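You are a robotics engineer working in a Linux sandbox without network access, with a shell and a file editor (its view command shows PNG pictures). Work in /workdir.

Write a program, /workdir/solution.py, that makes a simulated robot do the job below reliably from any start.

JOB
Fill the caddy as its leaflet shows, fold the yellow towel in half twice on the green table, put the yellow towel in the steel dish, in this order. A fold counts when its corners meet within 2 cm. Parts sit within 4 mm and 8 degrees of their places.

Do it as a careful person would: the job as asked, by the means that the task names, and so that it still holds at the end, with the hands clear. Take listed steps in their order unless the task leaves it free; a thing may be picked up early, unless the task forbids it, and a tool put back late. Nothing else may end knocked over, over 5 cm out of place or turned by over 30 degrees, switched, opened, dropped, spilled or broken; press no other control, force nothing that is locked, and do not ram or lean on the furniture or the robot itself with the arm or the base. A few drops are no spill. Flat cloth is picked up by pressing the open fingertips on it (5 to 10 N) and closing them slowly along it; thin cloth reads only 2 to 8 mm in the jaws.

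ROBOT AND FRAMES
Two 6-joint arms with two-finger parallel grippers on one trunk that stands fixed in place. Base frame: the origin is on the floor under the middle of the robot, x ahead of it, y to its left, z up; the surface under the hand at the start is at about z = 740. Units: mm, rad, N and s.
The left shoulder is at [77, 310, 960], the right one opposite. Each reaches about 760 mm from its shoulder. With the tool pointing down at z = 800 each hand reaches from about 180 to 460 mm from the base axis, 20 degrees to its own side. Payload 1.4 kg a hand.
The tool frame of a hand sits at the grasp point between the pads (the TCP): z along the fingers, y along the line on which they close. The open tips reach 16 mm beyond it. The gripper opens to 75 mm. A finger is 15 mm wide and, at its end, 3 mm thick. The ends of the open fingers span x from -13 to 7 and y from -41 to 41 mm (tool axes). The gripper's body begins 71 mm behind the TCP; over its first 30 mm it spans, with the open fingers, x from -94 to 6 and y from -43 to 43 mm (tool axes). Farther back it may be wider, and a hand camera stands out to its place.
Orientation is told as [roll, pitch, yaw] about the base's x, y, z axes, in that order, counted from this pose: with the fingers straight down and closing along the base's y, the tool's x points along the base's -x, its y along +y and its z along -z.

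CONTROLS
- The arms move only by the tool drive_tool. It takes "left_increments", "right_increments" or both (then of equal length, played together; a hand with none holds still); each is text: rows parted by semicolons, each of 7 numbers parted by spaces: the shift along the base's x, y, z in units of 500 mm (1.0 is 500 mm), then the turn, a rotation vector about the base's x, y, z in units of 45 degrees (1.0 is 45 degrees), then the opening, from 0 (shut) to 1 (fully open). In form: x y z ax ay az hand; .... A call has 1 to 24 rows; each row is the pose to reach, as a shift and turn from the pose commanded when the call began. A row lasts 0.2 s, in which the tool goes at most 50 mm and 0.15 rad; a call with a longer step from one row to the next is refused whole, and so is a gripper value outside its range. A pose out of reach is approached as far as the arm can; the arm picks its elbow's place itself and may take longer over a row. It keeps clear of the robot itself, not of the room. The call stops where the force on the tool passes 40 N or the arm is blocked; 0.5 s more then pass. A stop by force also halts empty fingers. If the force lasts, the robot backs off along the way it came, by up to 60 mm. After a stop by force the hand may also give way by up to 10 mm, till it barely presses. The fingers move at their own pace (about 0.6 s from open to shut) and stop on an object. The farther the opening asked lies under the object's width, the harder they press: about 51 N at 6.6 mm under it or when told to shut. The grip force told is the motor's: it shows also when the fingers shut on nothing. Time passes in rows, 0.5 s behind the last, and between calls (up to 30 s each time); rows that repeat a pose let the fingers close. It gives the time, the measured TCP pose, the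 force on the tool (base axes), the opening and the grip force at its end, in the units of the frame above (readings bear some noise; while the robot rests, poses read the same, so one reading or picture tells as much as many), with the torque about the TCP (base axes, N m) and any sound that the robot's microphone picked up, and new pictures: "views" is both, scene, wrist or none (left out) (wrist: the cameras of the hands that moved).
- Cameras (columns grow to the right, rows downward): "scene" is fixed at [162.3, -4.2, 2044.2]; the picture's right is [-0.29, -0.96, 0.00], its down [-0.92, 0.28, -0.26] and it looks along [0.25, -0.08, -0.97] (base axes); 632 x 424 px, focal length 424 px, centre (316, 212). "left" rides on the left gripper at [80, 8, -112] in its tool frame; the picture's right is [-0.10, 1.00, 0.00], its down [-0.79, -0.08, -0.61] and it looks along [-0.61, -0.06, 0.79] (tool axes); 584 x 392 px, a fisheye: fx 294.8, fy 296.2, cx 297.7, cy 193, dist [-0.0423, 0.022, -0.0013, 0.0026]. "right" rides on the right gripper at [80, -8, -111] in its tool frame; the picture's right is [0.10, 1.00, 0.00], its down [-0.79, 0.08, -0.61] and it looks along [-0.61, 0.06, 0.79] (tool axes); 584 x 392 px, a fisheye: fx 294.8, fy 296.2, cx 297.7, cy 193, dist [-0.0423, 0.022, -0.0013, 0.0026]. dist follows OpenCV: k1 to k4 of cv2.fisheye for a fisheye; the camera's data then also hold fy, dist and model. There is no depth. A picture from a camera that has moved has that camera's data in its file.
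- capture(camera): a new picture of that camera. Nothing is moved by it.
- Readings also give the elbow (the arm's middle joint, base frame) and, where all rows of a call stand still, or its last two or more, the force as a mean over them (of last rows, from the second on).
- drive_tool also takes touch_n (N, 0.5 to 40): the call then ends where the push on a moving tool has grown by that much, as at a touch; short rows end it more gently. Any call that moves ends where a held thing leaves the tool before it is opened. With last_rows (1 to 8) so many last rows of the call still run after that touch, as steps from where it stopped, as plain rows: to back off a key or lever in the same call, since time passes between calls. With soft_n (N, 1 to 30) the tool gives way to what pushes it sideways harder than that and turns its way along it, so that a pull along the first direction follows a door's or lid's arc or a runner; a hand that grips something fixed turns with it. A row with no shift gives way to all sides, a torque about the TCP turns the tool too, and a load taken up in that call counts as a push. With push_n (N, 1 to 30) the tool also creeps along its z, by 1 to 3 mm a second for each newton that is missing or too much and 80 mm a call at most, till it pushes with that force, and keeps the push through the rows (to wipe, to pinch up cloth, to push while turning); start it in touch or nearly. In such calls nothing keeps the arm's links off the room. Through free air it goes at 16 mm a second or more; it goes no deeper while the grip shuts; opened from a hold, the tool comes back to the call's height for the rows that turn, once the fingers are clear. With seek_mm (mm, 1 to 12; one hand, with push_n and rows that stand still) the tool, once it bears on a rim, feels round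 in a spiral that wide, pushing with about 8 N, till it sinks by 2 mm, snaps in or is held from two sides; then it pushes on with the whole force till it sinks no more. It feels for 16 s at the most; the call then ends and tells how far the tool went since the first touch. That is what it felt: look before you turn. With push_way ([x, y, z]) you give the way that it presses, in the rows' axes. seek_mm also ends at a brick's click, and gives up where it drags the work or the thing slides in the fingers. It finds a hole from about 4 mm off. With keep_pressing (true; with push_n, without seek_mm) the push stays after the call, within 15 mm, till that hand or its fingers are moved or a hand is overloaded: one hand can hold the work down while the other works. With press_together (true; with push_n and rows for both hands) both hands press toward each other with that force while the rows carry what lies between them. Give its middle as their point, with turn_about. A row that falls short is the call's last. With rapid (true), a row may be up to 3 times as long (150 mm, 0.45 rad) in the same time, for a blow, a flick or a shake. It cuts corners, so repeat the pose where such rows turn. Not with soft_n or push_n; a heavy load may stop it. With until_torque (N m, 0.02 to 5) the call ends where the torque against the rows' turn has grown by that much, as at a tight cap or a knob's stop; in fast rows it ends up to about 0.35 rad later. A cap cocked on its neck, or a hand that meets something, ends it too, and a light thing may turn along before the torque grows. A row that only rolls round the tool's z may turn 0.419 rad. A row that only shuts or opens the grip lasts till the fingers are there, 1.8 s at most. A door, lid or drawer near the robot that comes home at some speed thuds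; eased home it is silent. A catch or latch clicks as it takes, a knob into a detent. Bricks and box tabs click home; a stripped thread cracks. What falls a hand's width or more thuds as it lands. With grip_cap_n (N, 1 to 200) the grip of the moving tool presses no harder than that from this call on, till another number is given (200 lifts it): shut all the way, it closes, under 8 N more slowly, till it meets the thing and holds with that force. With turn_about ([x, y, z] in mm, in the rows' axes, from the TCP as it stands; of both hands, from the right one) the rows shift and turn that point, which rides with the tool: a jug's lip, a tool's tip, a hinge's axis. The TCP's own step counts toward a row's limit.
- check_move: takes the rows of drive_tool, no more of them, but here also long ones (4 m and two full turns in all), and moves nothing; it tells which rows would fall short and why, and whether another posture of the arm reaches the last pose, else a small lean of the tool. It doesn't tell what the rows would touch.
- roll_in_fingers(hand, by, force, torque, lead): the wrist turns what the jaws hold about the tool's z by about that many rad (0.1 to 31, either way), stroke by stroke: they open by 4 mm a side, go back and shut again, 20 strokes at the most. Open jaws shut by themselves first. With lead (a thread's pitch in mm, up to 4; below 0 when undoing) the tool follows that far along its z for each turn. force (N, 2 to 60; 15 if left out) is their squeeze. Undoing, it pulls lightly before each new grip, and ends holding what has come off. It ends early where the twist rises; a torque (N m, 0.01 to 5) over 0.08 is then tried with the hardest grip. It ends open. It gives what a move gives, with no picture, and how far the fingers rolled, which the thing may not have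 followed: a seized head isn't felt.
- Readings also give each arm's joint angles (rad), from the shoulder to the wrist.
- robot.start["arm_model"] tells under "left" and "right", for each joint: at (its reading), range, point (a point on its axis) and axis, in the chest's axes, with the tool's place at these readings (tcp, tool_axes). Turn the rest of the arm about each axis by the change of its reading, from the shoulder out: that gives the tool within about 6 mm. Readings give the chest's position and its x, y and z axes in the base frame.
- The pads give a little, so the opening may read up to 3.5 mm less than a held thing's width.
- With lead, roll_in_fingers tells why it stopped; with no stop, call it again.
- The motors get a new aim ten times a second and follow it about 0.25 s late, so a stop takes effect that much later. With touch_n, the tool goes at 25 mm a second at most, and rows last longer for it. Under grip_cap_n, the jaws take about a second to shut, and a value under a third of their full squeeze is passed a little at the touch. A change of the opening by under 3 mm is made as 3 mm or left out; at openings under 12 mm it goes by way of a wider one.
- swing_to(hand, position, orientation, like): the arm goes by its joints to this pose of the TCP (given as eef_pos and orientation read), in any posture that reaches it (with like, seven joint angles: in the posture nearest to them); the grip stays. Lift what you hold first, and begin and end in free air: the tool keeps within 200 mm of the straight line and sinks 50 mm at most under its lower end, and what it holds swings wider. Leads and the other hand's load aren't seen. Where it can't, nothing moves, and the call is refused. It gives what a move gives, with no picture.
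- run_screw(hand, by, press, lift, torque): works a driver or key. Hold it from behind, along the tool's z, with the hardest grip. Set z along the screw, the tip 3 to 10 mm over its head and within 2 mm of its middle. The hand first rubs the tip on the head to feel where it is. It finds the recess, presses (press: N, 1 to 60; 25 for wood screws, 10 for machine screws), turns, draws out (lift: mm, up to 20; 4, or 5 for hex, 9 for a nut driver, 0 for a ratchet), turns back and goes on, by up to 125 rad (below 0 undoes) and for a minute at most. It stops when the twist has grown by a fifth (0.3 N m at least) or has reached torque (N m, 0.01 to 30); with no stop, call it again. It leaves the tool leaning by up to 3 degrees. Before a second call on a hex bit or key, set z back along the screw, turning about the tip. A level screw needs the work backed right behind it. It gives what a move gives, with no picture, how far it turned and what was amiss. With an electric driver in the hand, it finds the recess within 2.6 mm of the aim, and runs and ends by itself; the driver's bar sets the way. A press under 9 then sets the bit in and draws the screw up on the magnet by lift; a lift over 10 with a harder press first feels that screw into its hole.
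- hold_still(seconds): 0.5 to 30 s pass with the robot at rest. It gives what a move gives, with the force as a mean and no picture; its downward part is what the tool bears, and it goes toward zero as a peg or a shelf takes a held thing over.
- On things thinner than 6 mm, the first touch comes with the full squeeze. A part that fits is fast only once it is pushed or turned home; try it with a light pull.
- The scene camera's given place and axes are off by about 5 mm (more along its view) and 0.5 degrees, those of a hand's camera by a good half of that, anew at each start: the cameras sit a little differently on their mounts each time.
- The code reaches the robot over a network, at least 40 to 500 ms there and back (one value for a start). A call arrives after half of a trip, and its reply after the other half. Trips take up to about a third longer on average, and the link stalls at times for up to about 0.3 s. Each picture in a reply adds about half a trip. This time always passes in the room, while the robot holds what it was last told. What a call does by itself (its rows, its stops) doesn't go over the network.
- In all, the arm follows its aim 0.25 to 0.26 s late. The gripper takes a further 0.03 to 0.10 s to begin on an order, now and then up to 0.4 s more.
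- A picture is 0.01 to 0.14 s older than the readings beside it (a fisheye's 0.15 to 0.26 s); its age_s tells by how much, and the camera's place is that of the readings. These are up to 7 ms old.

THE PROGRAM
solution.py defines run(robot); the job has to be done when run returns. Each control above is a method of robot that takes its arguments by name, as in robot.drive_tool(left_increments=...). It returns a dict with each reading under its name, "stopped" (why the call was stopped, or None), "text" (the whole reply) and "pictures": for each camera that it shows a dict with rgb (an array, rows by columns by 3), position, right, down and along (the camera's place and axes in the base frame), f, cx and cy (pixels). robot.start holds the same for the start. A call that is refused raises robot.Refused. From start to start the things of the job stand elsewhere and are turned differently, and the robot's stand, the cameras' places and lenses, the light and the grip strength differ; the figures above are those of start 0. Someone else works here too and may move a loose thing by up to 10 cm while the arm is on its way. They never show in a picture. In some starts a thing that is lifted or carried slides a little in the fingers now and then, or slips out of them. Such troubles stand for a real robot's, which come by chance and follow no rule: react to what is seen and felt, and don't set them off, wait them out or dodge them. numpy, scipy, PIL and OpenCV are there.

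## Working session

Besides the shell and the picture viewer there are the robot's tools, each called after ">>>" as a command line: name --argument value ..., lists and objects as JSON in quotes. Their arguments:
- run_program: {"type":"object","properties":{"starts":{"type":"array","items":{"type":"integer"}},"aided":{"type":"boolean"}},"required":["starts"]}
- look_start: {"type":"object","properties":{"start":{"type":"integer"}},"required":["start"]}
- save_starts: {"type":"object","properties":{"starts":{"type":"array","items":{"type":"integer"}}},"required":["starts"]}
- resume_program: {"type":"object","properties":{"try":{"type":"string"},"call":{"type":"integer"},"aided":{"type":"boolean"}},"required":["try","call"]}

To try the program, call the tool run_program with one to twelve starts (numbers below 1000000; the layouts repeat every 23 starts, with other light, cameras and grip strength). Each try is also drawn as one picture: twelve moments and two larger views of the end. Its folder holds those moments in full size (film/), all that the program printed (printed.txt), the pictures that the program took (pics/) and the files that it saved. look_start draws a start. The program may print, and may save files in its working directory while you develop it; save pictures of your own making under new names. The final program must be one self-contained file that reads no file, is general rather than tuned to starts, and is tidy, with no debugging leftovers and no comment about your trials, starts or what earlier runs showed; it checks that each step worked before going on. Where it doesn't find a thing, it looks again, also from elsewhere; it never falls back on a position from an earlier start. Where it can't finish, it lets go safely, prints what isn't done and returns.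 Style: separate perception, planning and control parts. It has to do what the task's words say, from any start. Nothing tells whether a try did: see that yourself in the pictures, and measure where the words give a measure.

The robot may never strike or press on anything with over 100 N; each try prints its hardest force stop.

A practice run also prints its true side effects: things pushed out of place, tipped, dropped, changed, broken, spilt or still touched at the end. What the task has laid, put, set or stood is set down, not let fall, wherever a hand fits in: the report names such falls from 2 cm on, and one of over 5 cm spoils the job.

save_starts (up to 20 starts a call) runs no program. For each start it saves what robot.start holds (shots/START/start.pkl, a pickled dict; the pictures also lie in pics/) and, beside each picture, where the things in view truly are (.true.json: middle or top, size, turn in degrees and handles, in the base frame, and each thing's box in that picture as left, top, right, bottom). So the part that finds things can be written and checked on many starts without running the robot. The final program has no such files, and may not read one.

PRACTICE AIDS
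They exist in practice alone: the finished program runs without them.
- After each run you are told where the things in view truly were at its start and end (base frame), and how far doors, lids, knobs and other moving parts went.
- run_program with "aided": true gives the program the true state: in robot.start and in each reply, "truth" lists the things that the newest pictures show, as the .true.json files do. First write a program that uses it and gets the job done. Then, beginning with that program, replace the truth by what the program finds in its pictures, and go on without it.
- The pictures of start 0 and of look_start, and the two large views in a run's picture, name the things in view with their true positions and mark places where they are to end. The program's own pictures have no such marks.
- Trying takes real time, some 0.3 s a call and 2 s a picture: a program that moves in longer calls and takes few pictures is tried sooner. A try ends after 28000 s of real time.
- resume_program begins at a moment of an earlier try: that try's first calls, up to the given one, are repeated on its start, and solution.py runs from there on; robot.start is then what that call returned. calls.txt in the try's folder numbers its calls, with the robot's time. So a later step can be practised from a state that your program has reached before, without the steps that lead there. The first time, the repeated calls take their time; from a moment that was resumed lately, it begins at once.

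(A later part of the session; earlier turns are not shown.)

```bash
cd /workdir; cat src/e_cloth.py
```

```text
from e_transfer import *  # build: drop

# ======================================================================================
# Planning: pinching, dragging and folding cloth
# ======================================================================================
SIGHT_DISTANCE = 90.0
OUTWARD = {"left": 1.0, "right": -1.0}
INWARD_HEM = {"left": "ahead", "right": "behind"}
# Dragged by a corner, the bulk of the cloth follows this far behind, with the short hem at this angle to it.
TRAIL, TRAIL_ANGLE = 200.0, 0.6


def tilt_of(pose):
    """The angle between the pose's z axis and the vertical."""
    return math.acos(min(1.0, abs(pose.R[2, 2])))


def polyline(points, spacing):
    """Points along the straight lines through these, at most `spacing` apart, without the first one."""
    return np.vstack([np.linspace(start, end, 2 + int(np.linalg.norm(end - start) / spacing))[1:]
                      for start, end in zip(points[:-1], points[1:])])


def trail(path, bulk):
    """Where the bulk of the cloth is while a corner goes along the path."""
    places = []
    for point in path:
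        bulk = point + (bulk - point) * min(1.0, TRAIL / (np.linalg.norm(bulk - point) + 1e-6))
        places.append(bulk)
    return np.array(places)


def first_found(choices):
    return next((choice for choice in choices if choice is not None), None)


class Grasp:
    """A way to pinch so many layers: the fingers' opening and push, and how far the outer tip stands beyond the edge.

    If it does, it stands on the table and turns the edge up; else both tips gather a ridge.
    """

    def __init__(self, layers, opening, out, force, inset=None):
        self.layers, self.opening, self.out, self.force = layers, opening, out, force
        inner = LAYER * layers * 0.55
        self.height, self.cant = (inner / 2, math.asin(inner / opening)) if out > 0.0 else (1.0 + LAYER * (layers - 1), 0.0)
        self.inset = inset or 8.0 + 8.0 * layers
        self.least = 2.6 * layers - 1.4
        self.most = 2.6 * layers + 2.4


# By layers, in the order in which they are tried.
BY_EDGE = {1: [Grasp(1, 40.0, 10.0, 7.0), Grasp(1, 48.0, 10.0, 8.0), Grasp(1, 52.0, 12.0, 10.0)],
           2: [Grasp(2, 48.0, 10.0, 11.0), Grasp(2, 52.0, 10.0, 12.0), Grasp(2, 58.0, 12.0, 13.0)],
           4: [Grasp(4, 70.0, 9.0, 14.0), Grasp(4, 75.0, 9.0, 17.0)]}
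UPPER_EDGE = [Grasp(1, 36.0, 6.0, 3.0), Grasp(1, 38.0, 7.0, 4.5), Grasp(1, 42.0, 8.0, 6.0)]
FROM_TOP = [Grasp(1, 40.0, -8.0, 6.0), Grasp(1, 48.0, -8.0, 7.0), Grasp(1, 56.0, -8.0, 8.0)]


class Pinch:
    """Two fingertips that close across a corner's hem "ahead" or "behind", by the first of these grasps.

    The hand looks along that hem (sense 1) or back (sense -1), turned by `toe` and with its tips tilted by `tilt`.
    """

    def __init__(self, side, corner, hem, grasps, sense=1.0, tilt=0.0, toe=0.0, rim=CLOTH_Z):
        self.side, self.corner, self.hem, self.grasps, self.grasp = side, corner, hem, grasps, grasps[0]
        self.sense, self.tilt, self.toe, self.rim, self.opening = sense, tilt, toe, rim, grasps[0].opening
        along, beside = (corner.ahead, corner.behind) if hem == "ahead" else (corner.behind, corner.ahead)
        inward, depth = unit(beside - (beside @ along) * along), self.opening - self.grasp.out
        self.yaw, self.across = bearing(sense * along) + toe, rot_z(toe) @ inward
        self.cant = self.grasp.cant * np.sign(np.cross(heading(self.yaw), inward)[2])
        slant = np.clip((beside @ along) / max(beside @ inward, 0.1), 0.0, 0.5)
        self.inset = self.grasp.inset + depth * slant + self.opening / 2 * abs(math.sin(toe))
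        self.point = at_height(corner.point + self.inset * along + (depth - self.opening / 2) * inward,
                               TABLE_Z + self.grasp.height + LAYER * corner.under)

    def anew(self, corner, grasps, more_tilt=0.0):
        return Pinch(self.side, corner, self.hem, grasps, self.sense, self.tilt + more_tilt, self.toe, self.rim)


class Fold:
    """A fold of so many layers, `span` wide and `length` long, made by bringing one side over in both hands.

    The hands face each other along that side, tilted and toed out to make room and to spare their wrists.
    Places are told as (ahead, height) from the line on which the corners meet, with the left hand to its left.
    The crease lies ahead of that line (sense 1) or behind it (-1); `stub` of the cloth falls beyond the fingers.
    """

    def __init__(self, layers, span, length, sense, stub, tilts, toes, over):
        self.layers, self.span, self.length, self.sense, self.stub, self.over = layers, span, length, sense, stub, over
        self.tilts, self.rims = dict(zip(SIDES, tilts)), {"left": CLOTH_Z + LAYER * (layers - 1), "right": CLOTH_Z}
        self.toes = {side: OUTWARD[side] * toe for side, toe in zip(SIDES, toes)}

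    def pinch(self, side, corner):
        grasps = BY_EDGE[self.layers] + FROM_TOP[:2] * (self.layers == 1)
        return Pinch(side, corner, INWARD_HEM[side], grasps, 1.0, self.tilts[side], self.toes[side], self.rims[side])


FIRST_FOLD = Fold(1, TOWEL_WIDTH, TOWEL_LENGTH, 1.0, 23.0, (0.15, 0.3), (0.0, 0.3), ((177.0, 119.0), (115.0, 92.0)))
SECOND_FOLD = Fold(2, TOWEL_LENGTH / 2 + 7.0, TOWEL_WIDTH, -1.0, 18.0, (0.45, 0.55), (0.35, 0.0),
                   ((-235.0, 55.0), (-185.0, 90.0), (-125.0, 90.0)))
# The hem's way while the towel hangs free and is laid on the table, in part or all of it.
HANG, DRAPE = (-30.0, 400.0), ((15.0, 365.0), (112.0, 273.0), (243.0, 135.0))
LAYING = (*DRAPE, (TOWEL_LENGTH - 25.0, 40.0), (TOWEL_LENGTH + 5.0, 8.0))


class Drag:
    """A corner's way over the table, as the poses of the hand that has pinched it.

    With `partner`, the hand keeps its hold, and the hem's other corner is expected there.
    """

    def __init__(self, pinch, way, cost=0.0, partner=None):
        self.pinch, self.way, self.cost, self.partner = pinch, way, cost, partner
        self.point = pinch.point


class Haul:
    """The heap's way over the table, as the first and last pose of the hand that has its middle."""

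    def __init__(self, side, first, last):
        self.side, self.first, self.last, self.point = side, first, last, first.p


class ClothPlanner:
    """Chooses where the towel is spread and folded, and the hands' poses on it."""

    def __init__(self, space):
        self.space, self.scene = space, space.scene

    def caddy_berth(self):
        """The least y of the caddy's middle that leaves room for the towel."""
        return min(270.0, self.scene.calibration.table.p[1] + TABLE_HALF[1] - CADDY_HALF[0] - 30.0)

    def front(self):
        """The place before the robot, between the caddy and the dish, at which the towel is spread."""
        calibration, dish = self.scene.calibration, self.scene.things["dish"].pose
        dish_edge = dish.p[1] + np.abs(dish.R[1, :2]) @ DISH_HALF[:2]
        y = max(min(-50.0, calibration.caddy.p[1] - CADDY_HALF[0] - 200.0), dish_edge + 220.0)
        return np.array([max(350.0, calibration.table.p[0] - TABLE_HALF[0] + 110.0), y, CLOTH_Z])

    def room(self, points, *but):
        """The distance of each point on the table from its edges and from the things on it."""
        gaps = [thing.distance(points + 5.0 * UP) for name, thing in self.scene.things.items()
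                if name not in ("towel", *but) and name not in self.scene.seated]
        return np.min([*gaps, self.scene.calibration.inside_table(points)], axis=0)

    def room_for(self, cloth):
        return self.room(polyline([corner.point for corner in cloth.corners() * 2][:5], 40.0)).min()

    def hand_at(self, side, point, yaw, tilt=0.0, rise=0.0, lean=False, most=0.85, cant=0.0):
        """The hand with its fingertips at the point, tilted as much more as it takes to reach there and `rise` higher.

        Without `lean` it tilts about the line on which the fingers close, so that both tips stay level.
        None if `most` is not enough.
        """
        azimuth = self.space.kinematics[side].azimuth(point)
        for more in np.arange(0.0, most + 0.01, 0.05):
            axes = (rot(-more * heading(azimuth + math.pi / 2)) @ hand_axes(yaw, tilt) if lean
                    else hand_axes(yaw, tilt + more * np.sign(math.cos(yaw - azimuth)), cant))
            pose = tip_pose(point, axes)
            if self.space.reaches(side, pose, 0.12) and self.space.reaches(side, pose.shifted(rise * UP), 0.08):
                return pose
        return None

    def free(self, side, pose, opening, *ignore):
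        return pose is not None and self.space.clearance(side, pose, opening, ignore=("towel", "arm", *ignore)) > 6.0

    def pinch_hand(self, pinch):
        """The hand's pose for the pinch, or None."""
        pose = self.hand_at(pinch.side, pinch.point, pinch.yaw, pinch.tilt, 45.0, most=max(0.7 - pinch.tilt, 0.0), cant=pinch.cant)
        return pose if self.free(pinch.side, pose, pinch.opening) else None

    def beside(self, pinch):
        """The pinch, tilted as much more as it takes to keep clear of the other hand, and the hand's pose for it."""
        for more in np.arange(0.0, 0.26, 0.05):
            tilted = pinch.anew(pinch.corner, pinch.grasps, more)
            pose = self.pinch_hand(tilted)
            if pose and self.space.clearance(pinch.side, pose, pinch.opening, ignore=("towel",)) > 5.0:
                return tilted, pose
        return pinch, None

    def sighting(self, side, pose, opening):
        """A pose a little way back from this one, from which the hand's camera shows what the fingers will touch; or None."""
        sign = np.sign(wrap(self.space.kinematics[side].azimuth(pose.p) - bearing(-pose.R[:, 0])))
        for turn, far in itertools.product((0.0, 0.15, 0.3, -0.15), (SIGHT_DISTANCE, 0.75 * SIGHT_DISTANCE)):
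            axes = rot_z(sign * turn) @ pose.R
            back = Pose(pose.p - far * axes[:, 2], axes)
            back = self.space.lifted(side, back, back.p[2])
            if back and np.linalg.norm(back.p - pose.p) < 1.3 * far and self.space.clearance(side, back, opening, ignore=("towel",)) > 3.0:
                return back
        return None

    def apart(self, hands, opening):
        return self.space.gap(*(self.space.balls(side, pose, opening) for side, pose in hands.items())) > 18.0

    # ---- Spreading ----

    def drag_way(self, pinch, path, turns, down):
        """The hand's poses that take the pinched corner along the path, turned by these angles, and maybe down; or None."""
        way, grasp = [], pinch.point + 10.0 * pinch.across - pinch.corner.point
        heights = np.where(self.scene.things["dish"].distance(path + 5.0 * UP) < 70.0, 60.0, 38.0)
        for point, turn, height in zip(path, turns, heights):
            last = down and len(way) == len(path) - 1
            point = at_height(point + rot_z(turn) @ grasp, CLOTH_Z + (0.0 if last else height))
            level = self.hand_at(pinch.side, point, pinch.yaw + turn, rise=45.0, most=0.7) if last else None
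            way.append(level or self.hand_at(pinch.side, point, pinch.yaw + turn, rise=45.0, lean=True, most=0.7))
            if not self.free(pinch.side, way[-1], pinch.opening):
                return None
        return way

    def drag_by(self, pinch, path, inwards, down=True):
        """The drag by this pinch along the path, with the cloth about toward `inwards` from the corner; or None."""
        turns = np.unwrap([0.0] + [bearing(inward) - bearing(pinch.corner.inward) for inward in inwards])[1:]
        shares = np.arange(1, len(path) + 1) / len(path)
        first = self.pinch_hand(pinch)
        for slack in (0.0, 0.3, -0.3, 0.6, -0.6, 0.9, -0.9) if first is not None else ():
            way = self.drag_way(pinch, path, turns * np.minimum(3.0 * shares, 1.0) + slack * shares, down)
            if way is not None:
                return Drag(pinch, way, abs(slack) + 2.0 * tilt_of(first) + tilt_of(way[-1]) + 3.0 * abs(way[-1].R[2, 1]))
        return None

    def drag(self, sides, corner, hem, path, inwards):
        """The best drag of the corner along the path, or None. A pinch across `hem` leaves the cloth flatter."""
        grasps = BY_EDGE[1][:1] * (corner.flaw < FLAT_FLAW) + FROM_TOP
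        drags = [self.drag_by(Pinch(side, corner, across, grasps, sense), path, inwards)
                 for side, across, sense in itertools.product(sides, ("ahead", "behind"), (1.0, -1.0))]
        return min(filter(None, drags), key=lambda drag: drag.cost + 0.7 * (drag.pinch.hem != hem), default=None)

    def stretch(self, towel, corner, turns):
        """The best drag that draws the corner out of the heap, so that its short hem straightens; or None.

        The pull is turned by one of these angles from the way straight out, away from the side on which that hem lies.
        """
        hem, sign = ("ahead", -1.0) if towel.straight_run(corner, -1.0) > TOWEL_WIDTH + 20.0 else ("behind", 1.0)
        away = unit(corner.point - towel.middle)
        anchor = corner.point - 160.0 * (rot_z(0.7 * sign) @ away)
        choices = []
        for turn, length in itertools.product(turns, (150.0, 175.0, 200.0, 220.0, 240.0)):
            end = corner.point + length * (rot_z(sign * turn) @ away)
            span, back = np.linalg.norm(end - anchor), unit(anchor - end)
            room = self.room(np.linspace(end, end + min(span, TOWEL_WIDTH) * back, 12)).min()
            reach = min(np.linalg.norm((end - kinematics.base)[:2]) for kinematics in self.space.kinematics.values())
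            merit = min(span, 365.0) + 1.5 * min(room, 45.0) - 25.0 * abs(turn - 1.25) - 0.4 * max(reach - 580.0, 0.0)
            if room > 5.0 and reach < 670.0 and span > 325.0:
                choices.append((merit - 0.02 * length, end, rot_z(-sign * math.pi / 4) @ back))
        for side, (_, end, inward) in itertools.product(SIDES[::-1], sorted(choices, key=lambda choice: -choice[0])[:10]):
            path = polyline([corner.point, end], 60.0)
            drag = self.drag([side], corner, hem, path, [inward] * len(path))
            if drag is not None:
                return drag
        return None

    def haul(self, towel):
        """The haul that brings the heap before the robot; or None."""
        goal = self.front() + (20.0, -20.0, 0.0)
        for side in SIDES[::-1] if np.linalg.norm(goal - towel.middle) > 40.0 else ():
            yaw = self.space.kinematics[side].azimuth(towel.middle)
            first = self.hand_at(side, towel.middle + 4.0 * UP, yaw, rise=70.0)
            last = first and self.hand_at(side, goal + 4.0 * UP, yaw, tilt_of(first), 70.0)
            if self.free(side, first, FULL_OPENING) and self.free(side, last, FULL_OPENING):
                return Haul(side, first, last)
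        return None

    def align(self, towel, hem):
        """The drag that should leave the hem before the robot, slanting so that its trailing corner can be tugged; or None."""
        front, gaps, choices = self.front(), Heap(towel).gaps, []
        vias = Grid((280.0, front[1] - 360.0), (640.0, front[1] + 280.0), 70.0).points(CLOTH_Z).reshape(-1, 3)
        for end, ahead, out, via in itertools.product(hem.flat, (60.0, 120.0), (130.0, 190.0), [None, *vias[self.room(vias) > 50.0]]):
            corner, goal = getattr(hem, end), front + (ahead, OUTWARD[end] * out, 0.0)
            path = polyline([corner.point, goal] if via is None else [corner.point, via, goal], 50.0)
            bulk = trail(path, towel.middle)
            spans = np.linalg.norm(bulk - path, axis=1)
            back = rot_z(-OUTWARD[end] * TRAIL_ANGLE) @ unit(bulk[-1] - goal)
            askew, partner = wrap(bearing(OUTWARD[end] * back) + 1.35 + 0.55 * OUTWARD[end]), goal + TOWEL_WIDTH * back
            cost = 100.0 * abs(askew) + 1.5 * max(150.0 - spans.min(), 0.0) + TRAIL - spans[-1] + 1.5 * len(path)
            cost += max(120.0 - self.room(bulk[1:]).min(initial=120.0), 0.0) + 0.7 * max(front[0] - partner[0], 0.0)
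            cost += 0.2 * max(path[:, 0].max() - 520.0, 0.0) + 3.0 * max(40.0 - self.room(path).min(), 0.0)
            cost += 0.15 * np.sum(np.maximum(30.0 - towel.grid.lookup(gaps, path[1:4], 30.0), 0.0))
            if np.linalg.norm(bulk[-1] - towel.middle) > 25.0 and spans.min() > 70.0:
                choices.append((cost, corner, INWARD_HEM[end], path, bulk - path))
        return first_found(self.drag(SIDES, *choice[1:]) for choice in sorted(choices, key=lambda choice: choice[0])[:15])

    def tugs(self, towel, hem, side):
        """Pulls on the hem's corner at this side, as (cost, path, the bulk's path, the other corner thereafter).

        A corner that trails over the table comes to lie flat, so a bunched one has to be drawn along some way.
        """
        corner, mate, sign = getattr(hem, side), getattr(hem, other(side)), OUTWARD[side]
        out, flat = unit(corner.point - mate.point), other(side) in hem.flat and mate.flaw < 1.0
        beside = sign * wrap(bearing(towel.middle - corner.point) - bearing(-out))
        pulls = list(itertools.product(np.arange(0.0, 1.66, 0.15), np.arange(80.0, 381.0, 30.0)))
        for turn, length in [(0.0, max(TOWEL_WIDTH - hem.span, 5.0))] * flat + pulls:
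            path = polyline([corner.point, corner.point + length * (rot_z(-sign * turn) @ out)], 50.0)
            bulk = trail(path, towel.middle)
            angle = beside + (TRAIL_ANGLE - beside) * min(length / 250.0, 1.0)
            back = -out if length < 70.0 else rot_z(-sign * angle) @ unit(bulk[-1] - path[-1])
            point = path[-1] + (TOWEL_WIDTH - 12.0) * back
            travel, askew = np.linalg.norm(point - mate.point), wrap(bearing(sign * back) + 1.25)
            cost = 0.1 * length + 40.0 * abs(askew) + 40.0 * corner.flaw
            cost += 0.0 if flat else max(160.0 - travel, 0.0) + 50.0 * abs(turn - 0.85)
            cost += 0.5 * max(90.0 - self.room(bulk).min(), 0.0) + 0.3 * max(40.0 - self.room(path).min(), 0.0)
            cost += max(90.0 - self.room(point[None])[0], 0.0) + max(300.0 - point[0], 0.0)
            cost += 0.4 * max(np.linalg.norm((point - self.space.kinematics[other(side)].base)[:2]) - 480.0, 0.0)
            if abs(askew) < 0.8 and self.room(path, "dish").min() > 30.0 and (flat or travel > 90.0 and turn > 0.5):
                square = [-back, rot_z(sign * math.pi / 2) @ back][::int(-sign)]
                yield cost, path, bulk - path, Corner(point, *square, 0.0)

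    def tug(self, towel, hem):
        """The drag by which one hand, holding on, brings the hem's other corner flat to the other hand; or None."""
        sides = [side for side in hem.flat if self.pinch_hand(FIRST_FOLD.pinch(side, getattr(hem, side)))]
        choices = sorted(((*tug, side) for side in sides for tug in self.tugs(towel, hem, side)), key=lambda tug: tug[0])
        for cost, path, inwards, partner, side in choices[:25]:
            second = self.pinch_hand(FIRST_FOLD.pinch(other(side), partner)) if cost < 200.0 else None
            drag = second and self.drag_by(FIRST_FOLD.pinch(side, getattr(hem, side)), path, inwards, False)
            if drag and self.apart({side: drag.way[-1], other(side): second}, 48.0):
                return Drag(drag.pinch, drag.way, cost, partner.point)
        return None

    def spreading_moves(self, towel, left_at):
        """Moves that bring a short hem nearer to being held at both ends, the most promising first; or None for each."""
        hems, tips = towel.hems(left_at), towel.tips()
        for plan, hem in itertools.product((self.tug, self.align), hems):
            yield plan(towel, hem)
        for corner in tips[:1]:
            yield self.stretch(towel, corner, np.arange(0.95, 1.6, 0.1))
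        yield self.haul(towel)
        for corner in tips[:4]:
            yield self.stretch(towel, corner, np.arange(-0.25, 2.1, 0.15))

    # ---- Folding ----

    def hem_hands(self, pinches, line, span, ahead, height, lean=True):
        """The hands that hold a side of this span stretched, `ahead` of a line on the table and `height` above it; or None."""
        hands = {}
        for side, pinch in pinches.items():
            point = line.to_world((ahead, OUTWARD[side] * (span / 2 - pinch.inset - 1.5), height))
            yaw = bearing(-OUTWARD[side] * line.R[:, 1]) + pinch.toe
            hands[side] = self.hand_at(side, point, yaw, pinch.tilt, 0.0 if lean else 45.0, lean, 1.1)
            if not self.free(side, hands[side], 0.0 if lean else pinch.opening):
                return None
        return hands if self.apart(hands, 10.0) else None

    def side_tug(self, folded):
        """The drag by which one hand takes the once folded towel's left side and brings its other end to the other hand."""
        def pinch(side, pull):
            return SECOND_FOLD.pinch(side, folded.corner(OUTWARD[side], 1).placed(Pose(pull * folded.frame.R[:, 0], np.eye(3))))

        def both(pull):
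            hands = {side: self.pinch_hand(pinch(side, pull)) for side in SIDES}
            return None not in hands.values() and self.apart(hands, BY_EDGE[2][0].opening)

        for margin, pull in itertools.product((12.0, 0.0), sorted(np.arange(-100.0, 101.0, 10.0), key=abs)):
            side = "left" if pull >= 0.0 else "right"
            if all(map(both, {pull - margin, pull, pull + margin})) and self.pinch_hand(pinch(side, 0.0)):
                return Drag(pinch(side, 0.0), [self.pinch_hand(pinch(side, pull))], abs(pull), pinch(other(side), pull))
        return None

    def swing(self, pinches, line):
        """The lines along which the held side draws the towel to where it can be turned over onto its other side; or None."""
        fold, choices = SECOND_FOLD, []
        reach = fold.length - fold.stub
        for goal in Grid(line.p[:2] - (200.0, 160.0), line.p[:2] + (0.0, 80.0), 20.0).points(CLOTH_Z).reshape(-1, 3):
            tail, lines = line.to_world((reach, 0.0, 0.0)), []
            for point in np.linspace(line.p, goal, 5)[1:]:
                lines.append(Pose(point, rot_z(bearing(tail - point))))
                tail = lines[-1].to_world((reach, 0.0, 0.0))
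            turn, pull = abs(line.twist_to(lines[-1])[5]), np.linalg.norm(tail - line.to_world((reach, 0.0, 0.0)))
            cloth = Rectangle(lines[-1].shifted((reach - fold.length / 2) * lines[-1].R[:, 0]), np.array([fold.length, fold.span]))
            if np.linalg.norm(goal - line.to_world((reach, 0.0, 0.0))) >= reach - 1.0 and pull >= 0.45 * fold.span * turn:
                far = np.linalg.norm((cloth.corner(1, 1).point - self.space.kinematics["left"].base)[:2])
                choices.append((max(far, 560.0) + 40.0 * turn + 0.1 * pull + max(25.0 - self.room_for(cloth), 0.0) * 5.0, lines))
        for _, lines in sorted(choices, key=lambda choice: choice[0]):
            end = lines[-1].shifted(reach * lines[-1].R[:, 0])
            stops = [(end, *stop) for stop in (*fold.over, (-fold.stub, 20.0), (20.0, 20.0))] + [(step, 0.0, 22.0) for step in lines]
            if all(self.hem_hands(pinches, step, fold.span, *stop) for step, *stop in stops):
                return lines
        return None

    def site(self, pinches, length, place, stops, suits=bool):
        """The line near `place` (x, y, yaw) from which the held cloth is to lie ahead over this length; or None.

        The hands have to reach the stops there, and the cloth as it will lie has to suit what follows.
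        """
        steps = itertools.product((0.0, 20.0, -20.0, -40.0), np.arange(-120.0, 121.0, 20.0), (0.0, 0.1, -0.1, 0.2, -0.2))
        choices = []
        for step in steps:
            x, y, yaw = np.add(place, step)
            line = Pose((x, y, CLOTH_Z), rot_z(yaw))
            cloth = Rectangle(line.shifted(length / 2 * line.R[:, 0]), np.array([length, TOWEL_WIDTH]))
            room = self.room_for(cloth)
            if room > 15.0:
                choices.append((np.linalg.norm(np.multiply(step, (1.5, 1.0, 250.0))) - 2.0 * min(room, 50.0), line, cloth))
        for _, line, cloth in sorted(choices, key=lambda choice: choice[0]):
            if all(self.hem_hands(pinches, line, TOWEL_WIDTH, *stop) for stop in stops) and suits(cloth):
                return line
        return None

    def fold_site(self, pinches):
        """The line on the table at which the first fold's corners are to meet; or None."""
        def suits(folded):
            tug = self.side_tug(folded)
            return tug is not None and tug.cost < 35.0

        stops = [HANG, *DRAPE, *FIRST_FOLD.over, (0.0, 2.0, False), (55.0, 2.0, False)]
        return self.site(pinches, TOWEL_LENGTH / 2 + 7.0, (420.0, -150.0, 0.7), stops, suits)

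    def flat_site(self, pinches):
        """The line from which the towel can be laid out flat; or None."""
        return self.site(pinches, TOWEL_LENGTH, (330.0, -70.0, 0.0), (HANG, *LAYING))

    # ---- Stowing ----

    def hem_side_pinch(self, folded):
        """The right hand's pinch on the twice folded towel, in the middle of the side that has the hems; or None."""
        corner = folded.corner(-1, -1)
        pinch = Pinch("right", corner.placed(Pose((folded.size[0] / 2 - 40.0) * corner.ahead, np.eye(3))), "ahead", BY_EDGE[4])
        return pinch if self.pinch_hand(pinch) else None

    def into_dish(self, length, depth):
        """The right hand's poses that set the hanging towel's end on the dish's floor and lay it down from there; or None."""
        dish, hang = self.scene.things["dish"].pose, length - depth
        floor = Pose(at_height(dish.p, DISH_FLOOR), rot_z(wrap(2 * bearing(dish.R[:, 0])) / 2))
        stations = [(0.0, hang + 65.0), (0.0, hang + 10.0)]
        stations += [(-hang * ahead, 3.0 * LAYER + hang * height) for ahead, height in ((0.3, 0.8), (0.65, 0.5), (0.97, 0.15), (1.04, 0.0))]
        for shift, tilt in itertools.product((12.0, 24.0), np.arange(0.0, 0.61, 0.05)):
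            way = [tip_pose(floor.to_world((length / 2 + shift + x, 0.0, z)), hand_axes(bearing(-floor.R[:, 1]), tilt))
                   for x, z in stations]
            way[:-2] = [self.hand_at("right", pose.to_world(TIP_REACH * UP), bearing(-floor.R[:, 1]), tilt, lean=True) for pose in way[:-2]]
            if all(self.free("right", pose, 60.0, "dish") and self.space.reaches("right", pose, 0.1) for pose in way):
                return way
        return None
```

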